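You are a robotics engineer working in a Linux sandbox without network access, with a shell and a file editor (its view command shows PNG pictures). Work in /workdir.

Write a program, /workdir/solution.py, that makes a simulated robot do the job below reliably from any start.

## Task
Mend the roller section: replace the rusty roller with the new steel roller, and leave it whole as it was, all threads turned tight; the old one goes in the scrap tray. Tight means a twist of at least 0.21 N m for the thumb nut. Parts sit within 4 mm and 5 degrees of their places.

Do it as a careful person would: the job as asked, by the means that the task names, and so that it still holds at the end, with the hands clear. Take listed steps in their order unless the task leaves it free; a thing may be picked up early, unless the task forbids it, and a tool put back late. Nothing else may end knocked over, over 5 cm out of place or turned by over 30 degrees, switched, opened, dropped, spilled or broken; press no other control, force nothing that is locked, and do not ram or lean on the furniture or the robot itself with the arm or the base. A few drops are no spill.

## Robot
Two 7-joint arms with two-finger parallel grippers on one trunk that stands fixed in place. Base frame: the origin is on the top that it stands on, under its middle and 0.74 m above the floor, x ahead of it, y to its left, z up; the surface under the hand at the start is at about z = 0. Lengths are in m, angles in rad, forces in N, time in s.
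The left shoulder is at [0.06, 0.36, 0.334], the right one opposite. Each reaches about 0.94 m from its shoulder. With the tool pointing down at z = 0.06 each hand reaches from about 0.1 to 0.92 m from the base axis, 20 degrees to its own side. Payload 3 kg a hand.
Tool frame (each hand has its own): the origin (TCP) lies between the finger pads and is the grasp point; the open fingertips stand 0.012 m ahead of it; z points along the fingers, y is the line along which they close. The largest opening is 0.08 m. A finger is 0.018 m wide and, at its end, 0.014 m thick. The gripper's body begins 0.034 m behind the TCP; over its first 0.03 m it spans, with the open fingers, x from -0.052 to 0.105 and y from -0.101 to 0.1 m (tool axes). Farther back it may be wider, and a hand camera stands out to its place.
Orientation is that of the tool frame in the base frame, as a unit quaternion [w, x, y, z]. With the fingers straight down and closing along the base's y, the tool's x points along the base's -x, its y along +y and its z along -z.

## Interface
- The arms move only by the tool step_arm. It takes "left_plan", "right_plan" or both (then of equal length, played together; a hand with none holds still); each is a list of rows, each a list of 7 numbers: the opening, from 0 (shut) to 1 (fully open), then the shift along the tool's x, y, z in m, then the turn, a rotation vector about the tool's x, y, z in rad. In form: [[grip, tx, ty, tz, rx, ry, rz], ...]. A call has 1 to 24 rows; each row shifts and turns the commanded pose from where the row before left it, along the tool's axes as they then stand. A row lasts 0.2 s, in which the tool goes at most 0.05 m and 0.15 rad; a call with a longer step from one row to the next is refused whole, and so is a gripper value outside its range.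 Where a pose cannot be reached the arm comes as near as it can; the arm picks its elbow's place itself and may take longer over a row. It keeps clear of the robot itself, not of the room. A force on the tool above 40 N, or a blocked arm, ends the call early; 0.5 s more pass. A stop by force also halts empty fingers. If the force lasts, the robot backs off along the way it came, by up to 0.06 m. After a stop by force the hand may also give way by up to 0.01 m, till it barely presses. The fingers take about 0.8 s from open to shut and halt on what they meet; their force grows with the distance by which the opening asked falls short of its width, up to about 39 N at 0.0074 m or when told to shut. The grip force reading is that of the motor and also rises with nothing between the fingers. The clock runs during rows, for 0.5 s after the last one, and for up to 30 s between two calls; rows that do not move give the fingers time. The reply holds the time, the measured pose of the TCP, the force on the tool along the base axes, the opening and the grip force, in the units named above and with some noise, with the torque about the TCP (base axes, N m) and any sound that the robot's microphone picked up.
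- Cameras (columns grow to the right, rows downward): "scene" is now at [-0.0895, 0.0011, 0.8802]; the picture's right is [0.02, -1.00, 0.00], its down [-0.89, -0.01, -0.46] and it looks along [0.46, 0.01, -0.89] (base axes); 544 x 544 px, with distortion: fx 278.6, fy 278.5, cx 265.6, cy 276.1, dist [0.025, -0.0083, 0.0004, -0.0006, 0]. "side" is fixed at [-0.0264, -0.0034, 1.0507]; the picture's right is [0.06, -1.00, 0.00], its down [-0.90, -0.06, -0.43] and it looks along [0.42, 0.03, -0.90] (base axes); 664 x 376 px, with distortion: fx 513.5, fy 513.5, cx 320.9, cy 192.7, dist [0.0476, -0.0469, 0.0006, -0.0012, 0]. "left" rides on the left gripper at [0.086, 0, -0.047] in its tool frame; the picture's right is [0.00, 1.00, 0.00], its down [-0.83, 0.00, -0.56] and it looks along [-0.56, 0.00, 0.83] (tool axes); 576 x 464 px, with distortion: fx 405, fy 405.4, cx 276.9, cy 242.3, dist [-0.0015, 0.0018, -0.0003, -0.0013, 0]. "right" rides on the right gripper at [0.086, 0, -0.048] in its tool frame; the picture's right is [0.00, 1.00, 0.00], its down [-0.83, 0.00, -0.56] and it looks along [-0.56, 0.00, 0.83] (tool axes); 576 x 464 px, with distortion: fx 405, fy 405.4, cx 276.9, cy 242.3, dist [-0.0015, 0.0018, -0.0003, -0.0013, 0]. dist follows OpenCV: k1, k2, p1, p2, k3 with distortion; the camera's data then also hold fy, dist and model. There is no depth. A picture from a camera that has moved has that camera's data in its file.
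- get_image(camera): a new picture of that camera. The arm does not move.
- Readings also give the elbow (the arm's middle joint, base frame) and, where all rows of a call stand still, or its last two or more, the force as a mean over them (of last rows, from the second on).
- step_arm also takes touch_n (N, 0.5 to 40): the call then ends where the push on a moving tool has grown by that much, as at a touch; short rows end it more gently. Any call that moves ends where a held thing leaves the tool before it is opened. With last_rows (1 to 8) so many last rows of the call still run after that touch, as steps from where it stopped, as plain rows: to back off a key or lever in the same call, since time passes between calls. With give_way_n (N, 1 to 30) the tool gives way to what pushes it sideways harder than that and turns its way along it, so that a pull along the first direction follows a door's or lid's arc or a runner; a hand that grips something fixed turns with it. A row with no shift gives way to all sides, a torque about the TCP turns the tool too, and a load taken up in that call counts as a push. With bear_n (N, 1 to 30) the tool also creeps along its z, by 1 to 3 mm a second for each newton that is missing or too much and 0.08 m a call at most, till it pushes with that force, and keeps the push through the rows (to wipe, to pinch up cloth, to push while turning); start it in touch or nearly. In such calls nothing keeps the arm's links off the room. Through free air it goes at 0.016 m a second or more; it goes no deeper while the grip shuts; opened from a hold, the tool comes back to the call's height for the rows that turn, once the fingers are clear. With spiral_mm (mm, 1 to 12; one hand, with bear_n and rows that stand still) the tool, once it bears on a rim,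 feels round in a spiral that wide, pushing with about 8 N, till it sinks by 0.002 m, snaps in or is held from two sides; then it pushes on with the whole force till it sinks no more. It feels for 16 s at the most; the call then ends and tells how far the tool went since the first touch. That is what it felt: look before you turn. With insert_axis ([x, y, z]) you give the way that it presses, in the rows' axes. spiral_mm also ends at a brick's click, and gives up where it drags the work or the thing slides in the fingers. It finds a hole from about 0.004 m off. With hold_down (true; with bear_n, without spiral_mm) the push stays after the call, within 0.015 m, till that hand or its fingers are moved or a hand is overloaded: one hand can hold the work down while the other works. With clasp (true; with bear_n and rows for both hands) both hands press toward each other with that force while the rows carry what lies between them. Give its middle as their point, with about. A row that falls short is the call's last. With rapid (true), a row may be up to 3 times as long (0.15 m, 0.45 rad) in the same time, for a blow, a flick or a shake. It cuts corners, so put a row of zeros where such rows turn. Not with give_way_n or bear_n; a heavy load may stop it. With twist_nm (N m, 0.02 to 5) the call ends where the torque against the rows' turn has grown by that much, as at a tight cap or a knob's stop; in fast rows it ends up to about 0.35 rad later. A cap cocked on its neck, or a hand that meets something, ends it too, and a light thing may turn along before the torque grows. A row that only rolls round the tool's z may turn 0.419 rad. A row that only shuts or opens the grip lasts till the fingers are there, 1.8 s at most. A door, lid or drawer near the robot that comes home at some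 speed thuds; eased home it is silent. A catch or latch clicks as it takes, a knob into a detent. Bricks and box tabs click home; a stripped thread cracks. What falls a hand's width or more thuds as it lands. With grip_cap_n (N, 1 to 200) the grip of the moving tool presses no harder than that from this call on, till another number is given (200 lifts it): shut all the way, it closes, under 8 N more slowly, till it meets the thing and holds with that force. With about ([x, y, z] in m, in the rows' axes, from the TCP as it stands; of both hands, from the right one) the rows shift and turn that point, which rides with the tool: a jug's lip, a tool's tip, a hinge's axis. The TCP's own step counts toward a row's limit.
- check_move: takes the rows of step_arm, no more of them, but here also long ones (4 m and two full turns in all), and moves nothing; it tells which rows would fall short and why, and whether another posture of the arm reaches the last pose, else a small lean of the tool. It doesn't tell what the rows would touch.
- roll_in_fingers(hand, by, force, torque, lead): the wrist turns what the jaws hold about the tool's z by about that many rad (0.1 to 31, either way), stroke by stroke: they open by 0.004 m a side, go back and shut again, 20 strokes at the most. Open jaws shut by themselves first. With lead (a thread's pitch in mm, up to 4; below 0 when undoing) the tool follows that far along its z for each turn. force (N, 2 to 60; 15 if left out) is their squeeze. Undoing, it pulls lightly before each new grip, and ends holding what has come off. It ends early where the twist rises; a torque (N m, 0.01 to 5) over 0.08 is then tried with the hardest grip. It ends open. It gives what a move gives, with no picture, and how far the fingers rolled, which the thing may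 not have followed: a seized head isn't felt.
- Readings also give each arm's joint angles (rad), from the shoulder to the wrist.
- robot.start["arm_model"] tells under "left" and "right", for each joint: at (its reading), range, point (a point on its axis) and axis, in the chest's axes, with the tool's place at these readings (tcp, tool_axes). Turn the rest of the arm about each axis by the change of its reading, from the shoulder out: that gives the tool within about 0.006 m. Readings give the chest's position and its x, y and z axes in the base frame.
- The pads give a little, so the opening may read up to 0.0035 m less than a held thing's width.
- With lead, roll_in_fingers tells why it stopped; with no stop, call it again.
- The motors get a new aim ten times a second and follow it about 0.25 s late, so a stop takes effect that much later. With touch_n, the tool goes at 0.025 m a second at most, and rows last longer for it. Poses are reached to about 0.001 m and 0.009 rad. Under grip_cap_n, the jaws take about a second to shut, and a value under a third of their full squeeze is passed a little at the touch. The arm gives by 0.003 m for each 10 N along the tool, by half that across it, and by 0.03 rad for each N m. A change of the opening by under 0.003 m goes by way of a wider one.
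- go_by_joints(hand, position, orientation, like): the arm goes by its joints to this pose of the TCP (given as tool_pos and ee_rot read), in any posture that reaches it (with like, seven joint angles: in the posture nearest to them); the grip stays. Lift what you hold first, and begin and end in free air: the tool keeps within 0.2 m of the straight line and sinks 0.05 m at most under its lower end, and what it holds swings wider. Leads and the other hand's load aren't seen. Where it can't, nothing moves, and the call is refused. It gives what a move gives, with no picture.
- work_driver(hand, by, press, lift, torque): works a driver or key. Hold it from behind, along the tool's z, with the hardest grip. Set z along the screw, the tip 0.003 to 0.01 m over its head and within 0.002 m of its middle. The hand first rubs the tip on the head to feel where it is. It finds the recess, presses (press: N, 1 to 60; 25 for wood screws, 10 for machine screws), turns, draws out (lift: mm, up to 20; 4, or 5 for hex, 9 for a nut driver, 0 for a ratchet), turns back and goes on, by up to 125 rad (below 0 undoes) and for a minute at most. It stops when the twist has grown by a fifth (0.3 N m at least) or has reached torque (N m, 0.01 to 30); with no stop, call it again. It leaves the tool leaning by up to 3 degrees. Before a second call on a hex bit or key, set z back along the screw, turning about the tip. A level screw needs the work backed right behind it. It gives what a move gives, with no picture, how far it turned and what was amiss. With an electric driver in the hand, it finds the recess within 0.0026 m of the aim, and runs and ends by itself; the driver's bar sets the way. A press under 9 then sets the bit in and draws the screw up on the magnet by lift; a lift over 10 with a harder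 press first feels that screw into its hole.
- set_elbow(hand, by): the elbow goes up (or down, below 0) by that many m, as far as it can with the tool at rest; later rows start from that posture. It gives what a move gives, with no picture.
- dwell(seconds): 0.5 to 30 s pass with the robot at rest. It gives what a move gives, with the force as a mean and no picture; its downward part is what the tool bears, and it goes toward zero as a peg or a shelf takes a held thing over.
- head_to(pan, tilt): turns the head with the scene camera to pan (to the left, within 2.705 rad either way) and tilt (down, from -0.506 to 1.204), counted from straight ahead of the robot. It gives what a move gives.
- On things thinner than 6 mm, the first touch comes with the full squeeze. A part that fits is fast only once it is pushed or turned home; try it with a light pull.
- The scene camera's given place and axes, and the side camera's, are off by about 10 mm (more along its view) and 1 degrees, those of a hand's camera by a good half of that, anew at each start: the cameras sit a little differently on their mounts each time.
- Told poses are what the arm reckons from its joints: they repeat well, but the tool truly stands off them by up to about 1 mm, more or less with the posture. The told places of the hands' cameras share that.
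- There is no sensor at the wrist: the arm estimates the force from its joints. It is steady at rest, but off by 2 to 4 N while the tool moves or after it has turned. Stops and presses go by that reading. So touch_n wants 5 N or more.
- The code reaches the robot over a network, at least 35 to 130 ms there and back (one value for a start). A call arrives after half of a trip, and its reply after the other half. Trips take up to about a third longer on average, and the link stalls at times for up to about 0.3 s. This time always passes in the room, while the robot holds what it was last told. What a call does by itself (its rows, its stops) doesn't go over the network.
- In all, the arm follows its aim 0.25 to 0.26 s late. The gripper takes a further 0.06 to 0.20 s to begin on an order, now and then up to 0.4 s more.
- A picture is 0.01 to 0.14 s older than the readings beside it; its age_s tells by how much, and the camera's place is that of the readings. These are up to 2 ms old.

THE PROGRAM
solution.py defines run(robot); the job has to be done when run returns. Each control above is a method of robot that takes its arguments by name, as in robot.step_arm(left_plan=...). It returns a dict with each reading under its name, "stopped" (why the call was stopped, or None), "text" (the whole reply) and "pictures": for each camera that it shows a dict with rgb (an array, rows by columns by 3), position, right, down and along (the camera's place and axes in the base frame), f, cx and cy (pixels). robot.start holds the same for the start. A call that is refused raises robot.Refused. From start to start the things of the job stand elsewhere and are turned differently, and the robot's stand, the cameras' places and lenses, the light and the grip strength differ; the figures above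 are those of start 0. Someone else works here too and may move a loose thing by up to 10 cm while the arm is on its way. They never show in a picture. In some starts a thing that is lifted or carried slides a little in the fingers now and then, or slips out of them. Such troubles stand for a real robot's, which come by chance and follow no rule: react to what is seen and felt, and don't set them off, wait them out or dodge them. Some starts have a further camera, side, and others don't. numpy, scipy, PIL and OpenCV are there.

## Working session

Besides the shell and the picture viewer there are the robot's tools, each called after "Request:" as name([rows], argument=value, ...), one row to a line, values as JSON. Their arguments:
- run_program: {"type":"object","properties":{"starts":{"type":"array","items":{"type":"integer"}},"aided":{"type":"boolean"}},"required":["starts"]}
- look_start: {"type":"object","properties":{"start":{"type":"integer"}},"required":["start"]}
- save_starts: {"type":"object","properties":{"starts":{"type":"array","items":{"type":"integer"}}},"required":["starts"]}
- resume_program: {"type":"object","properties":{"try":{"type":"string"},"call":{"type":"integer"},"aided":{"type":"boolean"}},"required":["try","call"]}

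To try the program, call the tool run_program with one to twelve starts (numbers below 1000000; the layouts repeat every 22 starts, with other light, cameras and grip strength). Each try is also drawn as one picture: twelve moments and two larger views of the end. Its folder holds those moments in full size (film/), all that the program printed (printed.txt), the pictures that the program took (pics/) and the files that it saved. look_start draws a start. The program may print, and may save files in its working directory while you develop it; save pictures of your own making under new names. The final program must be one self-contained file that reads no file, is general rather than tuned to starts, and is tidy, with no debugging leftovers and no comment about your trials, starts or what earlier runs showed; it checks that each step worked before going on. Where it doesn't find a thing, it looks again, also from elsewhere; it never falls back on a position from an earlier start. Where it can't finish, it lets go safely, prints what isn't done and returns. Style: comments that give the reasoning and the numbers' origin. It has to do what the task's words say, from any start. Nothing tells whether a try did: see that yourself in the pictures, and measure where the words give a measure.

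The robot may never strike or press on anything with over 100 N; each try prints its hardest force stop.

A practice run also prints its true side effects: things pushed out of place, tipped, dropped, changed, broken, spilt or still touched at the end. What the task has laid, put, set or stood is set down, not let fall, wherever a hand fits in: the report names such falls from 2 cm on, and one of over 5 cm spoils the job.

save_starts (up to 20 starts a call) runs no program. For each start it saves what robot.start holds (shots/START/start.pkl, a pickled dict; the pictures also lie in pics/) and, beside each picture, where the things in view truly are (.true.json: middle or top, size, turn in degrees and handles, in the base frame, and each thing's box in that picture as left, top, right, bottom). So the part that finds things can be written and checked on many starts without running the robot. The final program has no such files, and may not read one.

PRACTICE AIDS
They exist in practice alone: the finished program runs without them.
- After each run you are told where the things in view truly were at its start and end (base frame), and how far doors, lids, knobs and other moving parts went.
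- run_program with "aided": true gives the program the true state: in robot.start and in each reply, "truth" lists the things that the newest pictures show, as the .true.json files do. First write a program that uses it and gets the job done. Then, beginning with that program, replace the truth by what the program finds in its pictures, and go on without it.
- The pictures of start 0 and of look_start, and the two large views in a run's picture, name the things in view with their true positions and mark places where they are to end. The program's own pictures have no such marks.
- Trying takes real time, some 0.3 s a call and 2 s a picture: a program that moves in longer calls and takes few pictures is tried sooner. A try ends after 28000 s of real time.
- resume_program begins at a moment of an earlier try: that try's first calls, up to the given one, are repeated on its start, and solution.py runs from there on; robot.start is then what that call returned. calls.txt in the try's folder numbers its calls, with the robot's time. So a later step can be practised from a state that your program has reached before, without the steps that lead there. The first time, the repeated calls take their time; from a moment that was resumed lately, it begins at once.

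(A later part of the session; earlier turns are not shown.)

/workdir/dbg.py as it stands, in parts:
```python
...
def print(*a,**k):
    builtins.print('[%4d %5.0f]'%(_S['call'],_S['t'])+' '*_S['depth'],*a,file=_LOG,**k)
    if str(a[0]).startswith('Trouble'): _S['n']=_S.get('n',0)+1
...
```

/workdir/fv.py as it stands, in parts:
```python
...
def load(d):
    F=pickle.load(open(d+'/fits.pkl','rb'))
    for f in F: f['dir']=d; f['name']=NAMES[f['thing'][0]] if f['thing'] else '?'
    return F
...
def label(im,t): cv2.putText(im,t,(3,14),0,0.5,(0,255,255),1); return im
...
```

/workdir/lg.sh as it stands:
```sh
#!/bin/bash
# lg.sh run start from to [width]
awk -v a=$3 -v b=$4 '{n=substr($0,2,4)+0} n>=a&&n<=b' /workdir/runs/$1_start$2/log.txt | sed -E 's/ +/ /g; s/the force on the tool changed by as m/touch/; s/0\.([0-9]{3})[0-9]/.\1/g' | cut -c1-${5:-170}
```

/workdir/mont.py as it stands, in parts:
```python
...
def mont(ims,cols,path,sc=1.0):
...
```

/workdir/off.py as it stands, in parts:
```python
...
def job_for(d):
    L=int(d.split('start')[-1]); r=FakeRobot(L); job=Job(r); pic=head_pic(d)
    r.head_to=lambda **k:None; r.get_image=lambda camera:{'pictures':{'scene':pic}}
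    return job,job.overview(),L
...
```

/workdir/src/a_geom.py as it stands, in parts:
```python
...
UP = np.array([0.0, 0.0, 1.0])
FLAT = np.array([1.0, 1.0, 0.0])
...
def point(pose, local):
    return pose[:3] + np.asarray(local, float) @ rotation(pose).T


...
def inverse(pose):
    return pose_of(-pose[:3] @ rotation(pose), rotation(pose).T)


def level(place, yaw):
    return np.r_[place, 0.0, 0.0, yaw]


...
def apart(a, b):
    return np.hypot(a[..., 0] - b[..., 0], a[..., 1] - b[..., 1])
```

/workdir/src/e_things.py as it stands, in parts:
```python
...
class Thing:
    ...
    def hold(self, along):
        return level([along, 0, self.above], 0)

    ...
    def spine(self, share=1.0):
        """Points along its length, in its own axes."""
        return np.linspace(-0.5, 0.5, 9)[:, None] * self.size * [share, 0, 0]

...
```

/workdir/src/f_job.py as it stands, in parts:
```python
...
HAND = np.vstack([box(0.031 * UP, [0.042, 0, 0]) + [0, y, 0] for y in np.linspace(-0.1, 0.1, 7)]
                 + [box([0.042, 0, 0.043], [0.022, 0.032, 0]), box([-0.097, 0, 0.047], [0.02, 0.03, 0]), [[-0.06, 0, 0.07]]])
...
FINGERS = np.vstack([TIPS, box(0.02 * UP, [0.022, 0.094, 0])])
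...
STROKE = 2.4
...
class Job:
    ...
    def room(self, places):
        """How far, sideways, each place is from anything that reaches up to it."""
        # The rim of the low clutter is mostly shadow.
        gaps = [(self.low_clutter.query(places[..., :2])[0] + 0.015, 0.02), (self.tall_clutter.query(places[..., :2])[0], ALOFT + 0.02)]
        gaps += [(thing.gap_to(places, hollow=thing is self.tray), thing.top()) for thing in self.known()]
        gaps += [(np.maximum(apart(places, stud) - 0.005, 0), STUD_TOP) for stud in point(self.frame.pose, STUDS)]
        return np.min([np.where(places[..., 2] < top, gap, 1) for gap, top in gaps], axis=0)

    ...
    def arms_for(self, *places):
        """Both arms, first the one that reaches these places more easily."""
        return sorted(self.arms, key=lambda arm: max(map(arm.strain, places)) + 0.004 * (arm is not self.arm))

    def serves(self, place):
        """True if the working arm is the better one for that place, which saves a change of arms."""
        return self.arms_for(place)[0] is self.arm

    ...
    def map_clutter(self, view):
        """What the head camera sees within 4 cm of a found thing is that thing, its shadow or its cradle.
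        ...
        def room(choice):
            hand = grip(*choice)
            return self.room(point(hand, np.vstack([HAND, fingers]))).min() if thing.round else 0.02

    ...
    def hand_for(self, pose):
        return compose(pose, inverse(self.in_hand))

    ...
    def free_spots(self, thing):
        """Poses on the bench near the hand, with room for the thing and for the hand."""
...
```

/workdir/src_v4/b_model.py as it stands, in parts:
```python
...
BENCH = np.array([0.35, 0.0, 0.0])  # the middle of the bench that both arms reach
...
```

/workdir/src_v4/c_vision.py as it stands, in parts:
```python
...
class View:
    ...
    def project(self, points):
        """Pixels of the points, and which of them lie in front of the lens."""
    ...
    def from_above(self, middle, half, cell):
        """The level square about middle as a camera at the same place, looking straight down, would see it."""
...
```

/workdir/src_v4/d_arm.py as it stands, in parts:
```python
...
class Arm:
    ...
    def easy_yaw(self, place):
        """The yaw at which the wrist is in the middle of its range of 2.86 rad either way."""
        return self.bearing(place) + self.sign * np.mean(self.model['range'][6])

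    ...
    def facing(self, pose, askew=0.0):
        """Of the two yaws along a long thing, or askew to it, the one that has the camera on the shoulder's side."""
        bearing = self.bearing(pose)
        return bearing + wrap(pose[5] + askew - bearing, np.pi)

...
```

```bash
cd /workdir; ./lg.sh 035 203 245 400 190 | grep -v unreach | head -70; ls runs/035_start203/pics | tail -22 | tr '\n' ' '
```

```text
[ 253 530] measure keeper 1.00 [ .362 -.055 .057 -.001 .002 -.196] d [ 1. 0.4 0.3 -0.6 2.1 9. ] ERR [-0.3 -0.1 0.5] -0.2 tilt 0 | 0:156/156 4:6/6 6:8/8
[ 256 533] measure keeper 0.98 [ .363 -0.055 .057 -.002 .000 -.196] d [ 0.4 0.2 -0.2 -0.5 -1.8 -0.3] ERR [0.1 0. 0.3] -0.3 tilt 0 | 0:184/184 4:9/10
[ 270 546] grasp keeper [ .369 -.056 .065 -.000 0.008 -.198] in [-0.007 0. -0.008 0. 0. 0. ] gap .021 F 45.5 q [ 0.8 0.4 0.1 2.3 -0.1 0.4 0.8]
[ 273 549] check_hold keeper True 0.96 [-7.6 -0.3 -8.5 0. -4.6 2.5] ERR [-0.2 0.3 0.1] -0.2 tilt 0 | 0:187/187 4:9/11
[ 273 549] park left
[ 273 549] free_spots keeper [ 0.415 -0.325 1.3725] room 0.034
[ 276 565] stop: the held thing left the tool; the com z .114 F [1.3, 2.0, 0.3] grip 0.0 34.3
[ 276 565] Trouble: the left arm stopped in row 14 (left hand): the held thing left the tool; the commanded pose is now the measured one.
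[ 276 565] recover left
[ 278 567] take_off keeper left
[ 282 575] measure keeper 0.00 [ .414 -.324 0.007 0. 0. -4.9022] d [0. 0. 0. 0. 0. 0.] ERR [ 18.5 -36.5 -8. ] -30.9 tilt 5 | 0:3/156 2:0/8 4:2/8
[ 282 575] best_fit keeper 0.94 [ .396 -.287 .016 -.000 .037 1.9072] ERR [0.8 0.2 1.8] -0.7 tilt 5
[ 285 582] measure keeper 1.00 [ .395 -.287 .015 -.002 0.048 1.912 ] d [-0.9 0. -1.2 -1.5 10.8 4.8] ERR [-0.1 0.2 0.6] -0.5 tilt 5 | 0:157/158 2:8/8 4:8/8
[ 288 584] measure keeper 0.99 [ .395 -.287 .015 -.003 .049 1.9116] d [-0.1 -0. 0. -1.1 1.1 -0.4] ERR [-0.3 0.2 0.6] -0.5 tilt 5 | 0:157/159 2:8/8 4:8/8
[ 291 588] measure keeper 0.99 [ 0.396 -.287 .015 -.003 .050 1.9121] d [ 0.3 -0. -0.2 -0.3 1.2 0.5] ERR [-0. 0.2 0.5] -0.4 tilt 5 | 0:184/184 4:17/18
[ 301 598] grasp keeper [ .398 -.294 .023 .002 -.000 -1.227 ] in [-0.007 -0. -0.008 -0. -0.05 -0. ] gap .021 F 44.4 q [ 0.9 1. 0.2 1.3 -0.3 0.8 0. ]
[ 304 601] check_hold keeper True 0.95 [ -7.4 -0.3 -8.2 0. -56.2 6.1] ERR [-0. -0.4 -0.1] 0.0 tilt 3 | 0:182/186 4:9/11
[ 304 601] park left
[ 304 601] free_spots keeper [ 0.4 -0.295 -2.0124] room 0.055
[ 308 617] stop: touch z .014 F [0.4, -1.3, -0.3] grip .021 44.6
[ 309 618] stop: touch z .014 F [0.0, -0.5, 1.0] grip .021 45.0
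[ 314 624] measure keeper 1.00 [ .401 -0.296 .007 .002 0.002 -2.0098] d [ 0.9 -0.1 0.5 -0.2 2.6 1.4] ERR [ 1.3 -0. 0.4] -0.2 tilt 0 | 0:156/156 4:8/8 6:8/8
[ 314 624] scrap rusty roller left
[ 317 629] measure rusty roller 1.00 [ .348 0.064 .044 .000 -.003 1.3758] d [ 0.7 0.3 -0.2 -0. -4.6 10.2] ERR [-0.1 -0. -0.2] -0.2 tilt 0 | 0:69/69 1:14/14 2:68/68 3:14/14
[ 320 635] measure rusty roller 1.00 [.348 .064 .044 .000 .000 1.3744] d [-0.2 0.3 0.1 -0. 4. -1.5] ERR [-0.3 0.2 -0.1] -0.3 tilt 0 | 0:63/63 2:64/64 3:39/39 5:10/10
[ 334 648] grasp rusty roller [ .341 0.03 .050 -.001 -.001 1.381 ] in [ 0.035 -0. -0.005 0. 0.001 -0. ] gap .039 F 44.8 q [-1.4 -0.5 2.4 2.5 0.9 0.4 1.6]
[ 343 660] check_hold rusty roller False 0.50 [35. -0. -5. 0. 0.7 -0. ] ERR [0. 0.1 8.4] -0.4 tilt 10 | 0:4/17 2:8/24 3:60/70 5:69/105
[ 343 660] Trouble: the rusty roller sits badly in the fingers.
[ 343 660] recover left
[ 344 661] scrap rusty roller left
[ 350 665] check_hold rusty roller False 0.42 [35. -0. -5. 0. 0.7 -0. ] ERR [0.5 0.1 8.2] 0.2 tilt 10 | 0:2/16 2:9/24 3:65/68 5:96/105
[ 350 665] Trouble: the rusty roller sits badly in the fingers.
[ 350 665] recover left
[ 351 666] park left
[ 351 666] free_spots rusty roller [ 0.385 -0.25 -1.568] room 0.060
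[ 354 683] stop: touch z .040 F [0.0, 0.9, -1.7] grip .039 45.2
[ 356 685] stop: touch z .041 F [0.3, 0.4, -1.0] grip .039 45.5
[ 357 686] stop: touch z .040 F [-0.4, 0.4, -3.3] grip .039 44.9
[ 363 704] scrap rusty roller -
[ 370 722] measure rusty roller 0.35 [ .356 -.258 .069 -.001 -0.012 -1.5644] d [-28.4 -8.3 33.8 -0. -17. 0.7] ERR [21.7 -7.1 49.3] 0.4 tilt 135 | 0:16/86 1:1/19 2:74/87 3:1/18 4:4/12 5:4/12
[ 370 722] best_fit rusty roller 0.52 [ .422 -.300 .034 -0. -.009 1.1403] ERR [ 87.2 -49.3 14.3] -24.7 tilt 135
[ 373 732] measure rusty roller 0.42 [ .426 -.302 .029 -0. -.001 1.1345] d [ 3.9 -2.4 -5.1 0. 7.7 -5.8] ERR [ 91.1 -51.8 9.3] -25.0 tilt 135 | 0:67/67 1:1/14 2:29/67 3:1/14 4:2/10 5:0/10
[ 373 732] best_fit rusty roller 0.45 [ .350 -0.298 .042 0. -.009 1.1398] ERR [ 15.5 -47. 22.1] -24.7 tilt 135
[ 376 743] best_fit rusty roller 0.86 [ .336 -.251 .017 0. .001 1.5773] ERR [ 1.6 -0.8 -2.5] 0.4 tilt 135
[ 376 743] best_fit rusty roller 0.61 [ .305 -.284 .078 0. .004 1.5795] ERR [-29.9 -33.8 58.2] 0.5 tilt 135
[ 379 754] measure rusty roller 0.64 [ .335 -.251 .019 0. -.000 1.5824] d [-0.8 0.3 2.3 0. -1.2 5.2] ERR [ 0.8 -0.4 -0.1] 0.7 tilt 135 | 0:3/69 1:10/14 2:69/69 3:8/14 4:9/10 5:11/11
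[ 379 754] best_fit rusty roller 0.64 [ .335 -.251 .019 0. 0.003 1.5801] ERR [ 0.8 -0.3 -0.1] 0.5 tilt 135
[ 382 763] measure rusty roller 0.63 [ .335 -.251 .020 0. .000 1.5818] d [-0.1 0. 0.2 0. 0.7 -0.7] ERR [ 0.7 -0.4 0.1] 0.6 tilt 135 | 0:1/69 1:9/14 2:67/68 3:9/14 4:8/10 5:11/11
[ 382 763] best_fit rusty roller 0.63 [ .335 -.251 .020 0. -.001 1.5838] ERR [ 0.7 -0.5 0.1] 0.7 tilt 135
[ 385 774] measure rusty roller 0.56 [ 0.313 -.272 0.061 0. 0.011 1.5758] d [ 7.9 12.2 -17.2 0. 6.6 -3.6] ERR [-22. -21.6 41. ] 0.3 tilt 135 | 0:58/58 1:1/10 2:52/58 3:4/14 4:0/4 5:4/21
[ 385 774] best_fit rusty roller 0.59 [ .327 -.255 0.059 0. -0.002 1.5818] ERR [-7.2 -4.2 39. ] 0.6 tilt 135
[ 388 785] measure rusty roller 0.44 [ .326 -.258 .060 0. .000 1.5807] d [-1.7 -3. 1.4 0. 2.9 -1. ] ERR [-8.8 -7.2 40.4] 0.6 tilt 135 | 0:70/70 1:4/14 2:22/69 3:1/14 4:1/10 5:3/11
[ 388 785] best_fit rusty roller 0.69 [ 0.31 -.271 0.058 -0. -.011 1.5872] ERR [-25. -20.7 38. ] 0.9 tilt 135
[ 391 796] measure rusty roller 0.18 [ .308 -.269 .058 -0. -.011 1.5852] d [-1.5 2.2 0.3 -0. -0.2 -2. ] ERR [-26.5 -18.5 38.3] 0.8 tilt 135 | 0:0/67 1:0/40 2:23/67 4:21/61
[ 391 796] Trouble: the rusty roller is no longer where it was.
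[ 391 796] recover left
[ 393 798] scrap rusty roller left
[ 396 803] measure rusty roller 0.70 [ .307 -.274 .057 -0. -.004 1.5832] d [-2.9 -2.5 -0.3 -0. 7.4 -4. ] ERR [-27.8 -23.1 37.7] 0.7 tilt 135 | 0:69/69 1:7/14 2:59/69 3:2/14 4:5/10 5:7/11
[ 396 803] best_fit rusty roller 0.70 [ .306 -.275 .058 -0. .000 1.5807] ERR [-28.3 -24.2 38.5] 0.6 tilt 135
[ 399 814] measure rusty roller 0.19 [ .307 -.271 .059 -0. -.003 1.582 ] d [ 0.4 3. 1.4 0. 0.2 -1.2] ERR [-27.4 -20.1 39.1] 0.6 tilt 135 | 0:0/68 1:1/40 2:21/68 4:21/52
[ 399 814] Trouble: the rusty roller is no longer where it was.
[ 399 814] recover left
[ 399 814] Not done: ABORT
[ 399 814] END cpu 161
395_left.json 395_left.png 417_left.json 417_left.png 420_left.json 420_left.png 423_left.json 423_left.png 427_left.json 427_left.png 430_left.json 430_left.png 433_left.json 433_left.png 436_left.json 436_left.png 440_left.json 440_left.png 445_left.json 445_left.png 448_left.json 448_left.png 
```

```bash
cd /workdir; ./lg.sh 035 207 290 400 190 | grep -v unreach | head -60
```

```text
[ 295 607] measure rusty roller 0.99 [ .241 .077 .044 .000 -.008 1.6416] d [ 0.1 -0.1 -0.8 -0. -9.3 3.5] ERR [ 0.5 -0.6 -0.6] 0.1 tilt 0 | 0:64/64 1:11/11 2:64/64 3:14/15 4:1/1 5:4/4
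[ 299 620] measure rusty roller 1.00 [ .241 0.077 .044 .000 -.002 1.6385] d [ 0.3 -0.5 0.4 0. 5.9 -3.1] ERR [ 0.9 -1. -0.2] -0.1 tilt 0 | 0:66/66 2:66/66 3:37/37
[ 305 627] grasp rusty roller [ .244 .042 0.05 0.007 -.001 -4.6445] in [ 0.035 0. -0.005 -0. -0.003 0. ] gap .039 F 35.0 q [ 0.9 0.2 0.1 2.8 -0.1 0.1 -3.5]
[ 310 636] check_hold rusty roller True 0.77 [36.4 -0.2 -6.8 -0. 73.1 3.2] ERR [ 0.6 -0.1 1.7] 0.3 tilt 5 | 0:5/39 2:41/41 3:61/64 5:84/91
[ 311 636] measure scrap tray 0.81 [ .253 -.263 .019 -0. -.000 1.5265] d [-11.2 3.2 -0. -0.1 -0.3 -43.4] ERR [ 0.7 0.8 -0.4] -0.5 tilt 0 | 0:129/159
[ 313 639] Trouble: something is in the way of the rusty roller.
[ 313 639] recover left
[ 314 640] scrap rusty roller left
[ 318 648] check_hold rusty roller True 0.92 [36.2 -0.3 -8.3 0. 86.7 1.4] ERR [ 0.1 -1. 0.3] -0.4 tilt 1 | 0:37/39 2:41/41 3:63/63 5:72/91
[ 319 648] measure scrap tray 0.80 [ .253 -.265 .019 -0. .000 1.5268] d [-0.6 -2.7 -0.1 0. 0.6 0.3] ERR [ 0.1 -1.9 -0.5] -0.5 tilt 0 | 0:136/169
[ 322 656] stop: touch z .029 F [0.3, -1.0, -2.1] grip .039 35.0
[ 323 657] stop: touch z .029 F [-0.1, 0.3, -2.5] grip .039 34.5
[ 328 662] measure rusty roller 0.92 [ .253 -.266 .025 .000 -0. -1.6144] d [-0.1 -0.3 0.9 0. -0.4 -1.2] ERR [-0.6 -0.6 1.1] -0.5 tilt 0 | 0:60/61 1:9/10 2:59/61 3:17/17 4:1/1 5:11/17
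[ 328 662] put_on new roller left
[ 341 694] measure new roller 0.82 [ .345 0.382 .026 -0. -.006 1.8067] d [-0.2 0.1 0. -0. 3.5 -1.8] ERR [-0.5 -1. -1.2] -0.5 tilt 0 | 0:65/66 1:12/14 2:39/66 3:13/13 4:8/9 5:8/12
[ 344 699] measure new roller 0.93 [ .345 .382 .027 -0. .003 1.8028] d [-0.1 0.6 0.7 -0. 9.5 -3.9] ERR [-0.5 -0.4 -0.5] -0.7 tilt 0 | 0:79/79 2:76/79 3:38/38 5:21/31
[ 358 713] grasp new roller [ .353 .348 .031 -.006 .002 1.7962] in [ 0.035 0. -0.005 -0. 0.003 0. ] gap .039 F 35.2 q [ 1. 1.1 0.2 1.1 -0.3 1. -0.5]
[ 363 723] check_hold new roller True 0.98 [34.9 -0.5 -5.4 0. 26.5 0.3] ERR [ 0.3 -0.3 0.5] 0.2 tilt 2 | 0:65/65 2:63/65 3:64/64 5:57/59
[ 364 723] measure frame 0.82 [ .278 .080 -.000 -.001 .001 .063] d [-0.3 0.1 -0.4 -0.5 1. -4.1] ERR [-0.5 -0.9 -0.2] -0.4 tilt 0 | 0:23/29 3:21/22 5:3/3 6:31/31 8:30/30 9:22/23 11:3/3 12:18/
[ 372 734] stop: touch z .049 F [0.4, -0.8, -3.4] grip .039 35.3
[ 373 735] stop: touch z .049 F [-0.2, 0.0, -3.2] grip .039 34.8
[ 373 735] seat new roller off [ 0.6 -0.3 0.1] q [ 0.9 0.3 0.2 2.6 -0.2 0.2 -0.3]
[ 378 742] measure new roller 0.89 [.240 .078 0.045 .003 .004 1.6337] d [-1.1 0.2 0.1 -0. 5.1 -2.6] ERR [-0.7 -0.4 0. ] -0.4 tilt 0 | 0:65/67 1:11/11 2:64/66 3:16/16 5:3/6
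[ 378 742] confirm new roller off [0.8 0.8 0.2 1.8 3.4]
[ 378 742] put_on keeper right
[ 381 747] measure keeper 1.00 [ .445 -.461 .006 -.002 -.005 -1.9005] d [ 0.1 0.6 -0.4 -0.3 0.8 -0. ] ERR [-0.5 -0.5 -0.2] 0.1 tilt 0 | 0:150/150 2:8/8 4:8/8
[ 385 756] measure keeper 0.00 [ .445 -.461 0.007 -.002 -.005 -1.9005] d [0. 0. 0.2 0. 0. 0. ] ERR [-54.5 -42.5 0. ] 0.1 tilt 0 | 
[ 385 756] Trouble: the keeper is no longer where it was.
[ 385 756] recover right
[ 387 759] put_on keeper right
[ 391 767] measure keeper 0.00 [ .445 -.461 0.007 -.002 -.005 -1.9005] d [0. 0. 0.2 0. 0. 0. ] ERR [-54.5 -42.5 0. ] 0.1 tilt 0 | 
[ 391 767] best_fit keeper 1.00 [ 0.5 -.419 .004 -.027 -0.004 1.2357] ERR [-0. -0.4 -2.2] -0.2 tilt 0
[ 394 776] measure keeper 1.00 [ .499 -.419 .006 -.035 -.002 1.2369] d [-0.8 -0.5 1.5 -8.4 1.2 1.2] ERR [-0.8 -0.9 -0.7] -0.1 tilt 0 | 0:199/199 2:9/9 4:8/8 6:8/8
[ 395 776] wary leg right [ 0.45 -0.44 0.18 -0. 0. 0.45]
[ 396 778] wary leg right [ 0.45 -0.44 0.32 -0. 0. 0.45]
[ 398 784] wary leg right [ 0.48 -0.43 0.32 -0. 0. 0.84]
[ 399 786] wary leg right [ 0.5 -0.41 0.32 0. 0. 1.24]
[ 400 788] wary leg right [ 0.5 -0.41 0.05 0. 0. 1.24]
```

```bash
cd /workdir; cat mont.py | head -20; grep -n "get_image" runs/035_start203/calls.txt | tail -22 | cut -c1-80; ls runs/035_start203/pics/*.png | tail -22 | xargs -n1 basename | tr '\n' ' '; sed -n 308,316p runs/035_start207/calls.txt | cut -c1-260
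```

```text
import sys,pickle,numpy as np,cv2
def mont(ims,cols,path,sc=1.0):
    ims=[cv2.resize(i,None,fx=sc,fy=sc,interpolation=cv2.INTER_CUBIC if sc>1 else cv2.INTER_AREA) if sc!=1 else i for i in ims]
    h=max(i.shape[0] for i in ims);w=max(i.shape[1] for i in ims)
    rows=(len(ims)+cols-1)//cols
    M=np.zeros((rows*h,cols*w,3),np.uint8)
    for k,i in enumerate(ims):
        M[k//cols*h:k//cols*h+i.shape[0],k%cols*w:k%cols*w+i.shape[1]]=i
    cv2.imwrite(path,M[...,::-1])
256:256 532.8 s get_image
273:273 549.0 s get_image
282:282 574.8 s get_image
285:285 581.9 s get_image
288:288 584.4 s get_image
291:291 587.9 s get_image
304:304 600.8 s get_image
314:314 624.0 s get_image
317:317 629.0 s get_image
320:320 634.9 s get_image
343:343 660.1 s get_image
350:350 664.8 s get_image
370:370 722.1 s get_image
373:373 732.2 s get_image
376:376 743.1 s get_image
379:379 753.7 s get_image
382:382 763.5 s get_image
385:385 774.4 s get_image
388:388 784.9 s get_image
391:391 795.9 s get_image
396:396 803.2 s get_image
399:399 814.0 s get_image
297_left.png 315_left.png 325_left.png 328_left.png 331_left.png 334_left.png 347_left.png 358_left.png 361_left.png 364_left.png 388_left.png 395_left.png 417_left.png 420_left.png 423_left.png 427_left.png 430_left.png 433_left.png 436_left.png 440_left.png 445_left.png 448_left.png 308 631.3 s check_move
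309 636.1 s step_arm
310 636.3 s get_image
311 637.2 s get_image
312 638.3 s step_arm
313 639.4 s step_arm
314 640.2 s step_arm
315 640.9 s check_move
316 646.3 s step_arm
```

```bash
cd /workdir; ./lg.sh 035 207 60 292 170 | grep -v unreach | grep -E "tray|park|free_spots|stop|take_off|wary|SOUND" | head -50
```

```text
[ 66 146] measure scrap tray 1.00 [ .264 -.266 .019 0. .000 1.5699] d [ 6.9 17.6 -0.4 0. 0.1 -30.1] ERR [-0.1 -1.4 -0.4] -0.1 tilt 0 | 0:180/180
[ 78 176] take_off thumb nut right
[ 128 273] park right
[ 128 273] free_spots thumb nut [0.265 0.305 5.184] room 0.054
[ 132 287] stop: touch z .016 F [1.6, 1.0, 1.2] grip .029 34.8
[ 133 288] stop: touch z .016 F [-1.1, -0.9, 0.5] grip .029 34.7
[ 139 299] take_off thumb nut right
[ 194 419] park left
[ 194 419] free_spots thumb nut [ 0.115 -0.145 1.7394] room 0.075
[ 198 435] stop: touch z .016 F [-1.0, 1.4, -0.6] grip .028 34.8
[ 199 437] stop: touch z .016 F [-0.3, -0.3, 0.9] grip .028 35.1
[ 204 442] take_off keeper left
[ 227 467] park left
[ 227 467] free_spots keeper [ 0.355 -0.31 -1.5028] room 0.025
[ 231 484] stop: touch z .019 F [0.1, 1.0, -1.5] grip .021 35.3
[ 232 485] stop: touch z .015 F [-0.5, 0.3, 3.1] grip .021 35.1
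[ 233 487] stop: touch z .015 F [-0.5, 0.3, -0.5] grip .021 35.1
[ 238 493] take_off keeper left
[ 270 543] park right
[ 270 543] free_spots keeper [ 0.445 -0.46 -1.8995] room 0.068
[ 275 564] stop: touch z .016 F [-1.2, -0.2, 0.8] grip .021 35.5
[ 276 565] stop: touch z .016 F [-1.7, 1.5, 3.2] grip .021 34.5
```

```bash
cd /workdir; python3 -c "
from mont import *
ims=[cv2.imread('runs/035_start203/pics/%s_left.png'%n)[...,::-1] for n in ('388','423','427','436')]
mont(ims,2,'v/a.png',0.8)"; cat off.py; cat ed.py; cat prep.py
```

```text
"""offline Job on a logged head picture"""
from fv import *
class FakeRobot:
    class Refused(Exception): pass
    def __init__(s,L): s.start=pickle.load(open(f'/workdir/shots/{L%22}/start.pkl','rb'))
def head_pic(d):
    calls=[int(l.split()[0]) for l in open(d+'/calls.txt') if 'get_image' in l]
    return picture(d,calls[0],'scene')
def job_for(d):
    L=int(d.split('start')[-1]); r=FakeRobot(L); job=Job(r); pic=head_pic(d)
    r.head_to=lambda **k:None; r.get_image=lambda camera:{'pictures':{'scene':pic}}
    return job,job.overview(),L
def truths(L):
    import lay
    fr,tr,nw,T=lay.layout(L%22)
    P=lambda t,z,add=0: None if t is None else level([*t['centre'][:2],z if z is not None else t['centre'][2]],np.radians(t['yaw']+add))
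    return P(fr,0,90),P(tr,0.02),P(nw,None)
def sub(path,*pairs):
    s=open(path).read()
    for a,b in zip(pairs[::2],pairs[1::2]):
        assert s.count(a)==1,(path,s.count(a),a)
        s=s.replace(a,b)
    open(path,'w').write(s)
def between(path,a,b,new):
    s=open(path).read(); i=s.index(a); j=s.index(b,i+1) if b else len(s)
    open(path,'w').write(s[:i]+new+s[j:])

def prep(robot):
    np.set_printoptions(precision=3,suppress=True,linewidth=200)
    pics={}
    for s in ('left','right'):
        r=robot.get_image(camera=s); pics.update(r['pictures'])
    robot.start=dict(robot.start); robot.start.update({k:v for k,v in r.items() if k!='arm_model'}); robot.start['pictures']=pics
```

View /workdir/v/a.png

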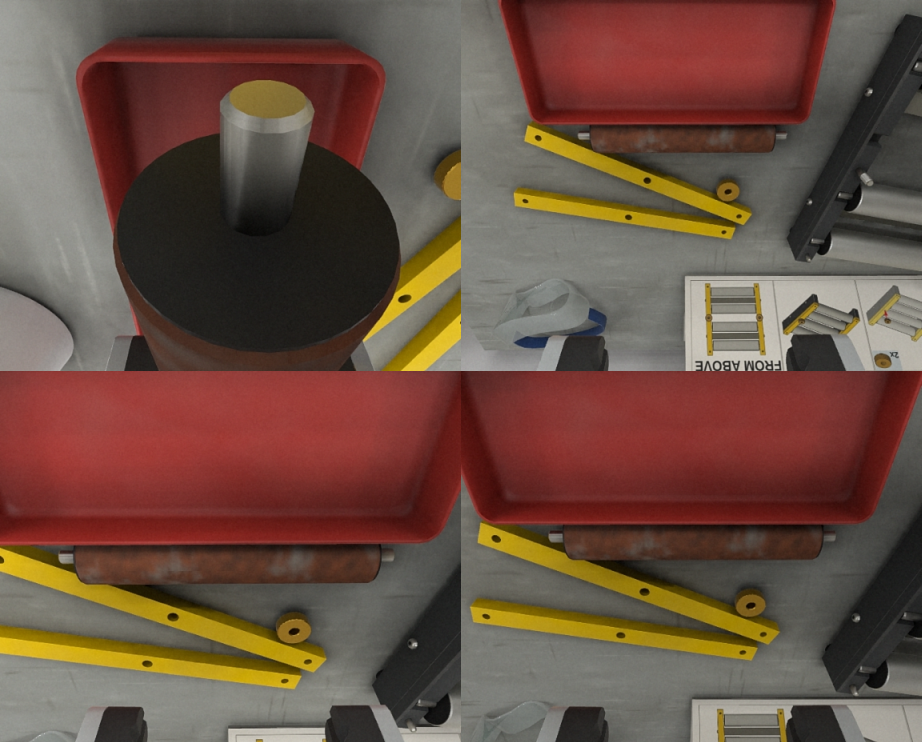

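```bash
cd /workdir; cat t34.py | head -40; cat fv.py | head -30; for L in $(seq 0 21); do ls -d runs/0[1-3]*_start* | awk -F'start' -v L=$L '$2%22==L' | while read d; do ls $d/pics/*scene.png >/dev/null 2>&1 && [ -f $d/fits.pkl ] && echo $d; done | tail -1; done | tr '\n' ' '
```

```text
from off import *
ims=[]
for d in sys.argv[1:]:
    d='runs/'+d; F=load(d); job,view,L=job_for(d)
    first=next(f for f in F if all(p is not None for p in f['poses']) and f['by']!='calibrate' and f['name'].startswith('nut'))
    for t,p in zip(job.things,first['poses']): t.pose=p
    job.map_clutter(view); nut=job.nuts[0]; nut.pose=None
    x,y=np.mgrid[0.1:0.5:0.008,-0.35:0.4:0.008].reshape(2,-1); P=np.c_[x,y,0*x+0.0075]
    P=P[job.room(P)>0.0147]; P[:,2]+=0.004*(job.tray.gap_to(P)==0)
    B=np.vstack([HAND,FINGERS]); B=np.unique(B.round(5),axis=0); res=np.zeros(len(P),int)
    for code,holds in ((1,nut.holds),(2,LEANING[:1]),(3,LEANING[1:5]),(4,LEANING[5:])):
        for hold in holds:
            for yaw in job.frame.pose[5]+all_round(24):
                todo=np.flatnonzero(res==0)
                if not len(todo): break
                pts=point(compose(level(np.zeros(3),yaw),hold),B)
                res[todo[job.room(P[todo,None]+pts).min(axis=1)>0.003]]=code
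    ab=view.from_above(BENCH,0.6,0.002); im=ab.rgb.astype(np.uint8).copy()
    for p,r in zip(ab.project(P)[0],res):
        if r!=1: cv2.circle(im,tuple(p.round().astype(int)),2,{0:(255,0,0),2:(0,255,0),3:(0,0,255),4:(255,0,255)}[r],-1)
    ims.append(label(np.rot90(im)[150:480].copy(),d))
cv2.imwrite('v/a.png',np.vstack([np.hstack(ims[k:k+2]) for k in range(0,len(ims),2)])[...,::-1])
import pickle,json,glob,sys,time
import numpy as np,cv2
from mont import mont
for f in sorted(glob.glob('/workdir/src/*.py')): exec(open(f).read())
np.set_printoptions(precision=4,suppress=True,linewidth=200)
NAMES=['frame','tray','old','new','nut0','nut1','keeper0','keeper1']
def load(d):
    F=pickle.load(open(d+'/fits.pkl','rb'))
    for f in F: f['dir']=d; f['name']=NAMES[f['thing'][0]] if f['thing'] else '?'
    return F
def picture(d,call,cam):
    calls=[int(l.split()[0]) for l in open(d+'/calls.txt') if 'get_image' in l]
    pics=sorted((p for p in glob.glob(d+'/pics/*.png') if '/000_' not in p),key=lambda p:int(p.split('/')[-1].split('_')[0]))
    p=pics[calls.index(call)]; assert cam in p
    j=json.load(open(p[:-4]+'.json')); j['rgb']=cv2.imread(p)[...,::-1].copy()
    return j
def partsof(f,i):
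    return [bare_frame_parts(f['idle']) if f['idle'] else whole_frame_parts(),tray_parts(),roller_parts(),roller_parts(),nut_parts(),nut_parts(),keeper_parts(),keeper_parts()][i]
def view_of(f,occl=True):
    v=View(picture(f['dir'],*f['shot']),f['mount']); v.hand=compose(v.told,f['in_camera'])
    fingers=[Part(box([0,s*(f['gap']/2+0.016),0.011],[0.026,0.03,0.05])) for s in (-1,1)]
    v.hidden_by.append((fingers,v.hand)); i=f['thing'][0]
    if f['by']=='check_hold': return v.within(v.hand)
    if f['held'] is not None: v.hidden_by.append((partsof(f,f['held']),compose(v.hand,f['in_hand'])))
    if f['idle'] and occl: v.hidden_by+=[(partsof(f,k),p) for k,p in enumerate(f['poses']) if p is not None and k not in (i,1,f['held'])]
    return v
def draw(view,parts,pose,sc=1,crop=None):
    places,pixels,normals,which=outline(view,parts,pose); miss=edge_offsets(view,parts,pixels,normals,which,2)
    im=cv2.resize(view.rgb.astype(np.uint8),None,fx=sc,fy=sc,interpolation=cv2.INTER_CUBIC)
    for p,m in zip(pixels,miss):
runs/029_start154 runs/035_start199 runs/029_start156 runs/034_start179 runs/030_start180 runs/035_start203 runs/030_start182 runs/030_start183 runs/029_start162 runs/035_start207 runs/030_start186 runs/029_start165 runs/030_start188 runs/035_start211 runs/035_start212 runs/035_start213 runs/016_start126 runs/020_start151 runs/016_start131 
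```

```bash
cd /workdir; rm -rf src_v5; cp -r src src_v5; cat > t35.py <<'EOF'
"""parking of nuts and keepers, offline"""
from off import *
import multiprocessing as mp
D='029_start154 035_start199 029_start156 030_start179 030_start180 035_start203 030_start182 030_start183 029_start162 035_start207 030_start186 029_start165 030_start188 035_start211 035_start212 035_start213'.split()+sys.argv[1:]
def one(d):
    d='runs/'+d; F=load(d); job,view,L=job_for(d)
    first=next(f for f in F if all(p is not None for p in f['poses']) and f['by']!='calibrate' and f['name'].startswith('nut'))
    for t,p in zip(job.things,first['poses']): t.pose=p
    job.map_clutter(view); job.arm=[a for a in job.arms if a.side==first['side']][0]
    ab=view.from_above(BENCH,0.6,0.003); im=ab.rgb.astype(np.uint8).copy(); txt='L%2d'%(L%22)
    for group in (job.nuts,job.keepers):
        for t in sorted(group,key=lambda t:not job.serves(t.pose)):
            arm=job.arm=job.arms_for(t.pose)[0]
            yaw=arm.easy_yaw(t.pose)+STROKE if t.round else arm.facing(t.pose)
            arm.pose=level(t.pose[:3]*FLAT+t.carry*UP,yaw); job.held=t; job.in_hand=inverse(t.hold(0) if t.round else t.holds[0])
            s=job.free_spots(t)[0]; h=job.hand_for(s)
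            txt+=' | %s %2.0f %2.0f %2.0f d%2.0f'%(arm.side[0],*[min(99,1000*job.room(p).min()) for p in (point(s,t.spine())*FLAT,point(h,HAND),point(h,FINGERS))],100*apart(s,t.pose))
            t.pose=s; job.held=None
            cv2.polylines(im,[ab.project(point(s,np.array([[1,1,0],[1,-1,0],[-1,-1,0],[-1,1,0]])*t.size/2))[0].round().astype(np.int32)],True,(0,255,0) if arm.side=='left' else (0,0,255),1)
    return txt,label(np.rot90(im)[70:300].copy(),'L%d'%(L%22))
with mp.Pool(8) as p: R=p.map(one,D)
print('\n'.join(r[0] for r in R)); mont([r[1] for r in R],4,'v/a.png')
EOF
time python3 t35.py
```

```text
L 0 | l 58 44 25 d11 | r 57 42 10 d13 | r 48 44 55 d22 | l 59 47 68 d23
L 1 | l 55 46 25 d23 | r 63 46 57 d13 | r 55 66 75 d25 | l  7 39  2 d17
L 2 | l 55 45 13 d18 | r 75 46 72 d11 | r 62 46 87 d52 | l 23 50  0 d26
L 3 | r 65 40 37 d15 | l 58 53 13 d24 | l 58 96 48 d32 | r 53 46 97 d69
L 4 | r 94 50 58 d19 | r 53 36  6 d18 | r 43 42 47 d29 | r 43 40 56 d71
L 5 | l 58 57 29 d14 | r 55 41 18 d15 | r 17 52  0 d18 | l 56 49 70 d28
L 6 | l 63 45 37 d16 | r 84 40 78 d15 | r 50 53 34 d24 | l 25 70  0 d20
L 7 | l 56 46 13 d19 | r 70 40 71 d12 | r 58  0 29 d25 | l  7 39  0 d14
L 8 | r 51 35 15 d13 | l 60 42 15 d12 | l 50 41 57 d27 | r 20 54 16 d25
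L 9 | r 53 42 19 d11 | l 69 39 40 d20 | l 60 47 28 d31 | r  0 45  0 d16
L10 | r 55 48 42 d24 | l 56 43 25 d19 | l 44 50 72 d29 | r 27 43  0 d22
L11 | l 50 17 16 d15 | l 90 39 72 d17 | l 55 72 19 d45 | l 54 99 25 d32
L12 | r 82 49 56 d17 | r 60 44 26 d13 | r 51 35 62 d28 | r 56 36 31 d69
L13 | r 96 41 79 d17 | r 79 41 70 d12 | r 58 42 83 d34 | r 17 46  7 d16
L14 | l 55 53 23 d13 | r 81 52 80 d12 | r 59 60 31 d20 | l 58 88 54 d23
L15 | l 65 37 31 d13 | l 57 40 59 d13 | l 55 76 83 d47 | l 53 86 31 d35
real	3m55.748s
user	7m15.534s
sys	0m6.667s
```

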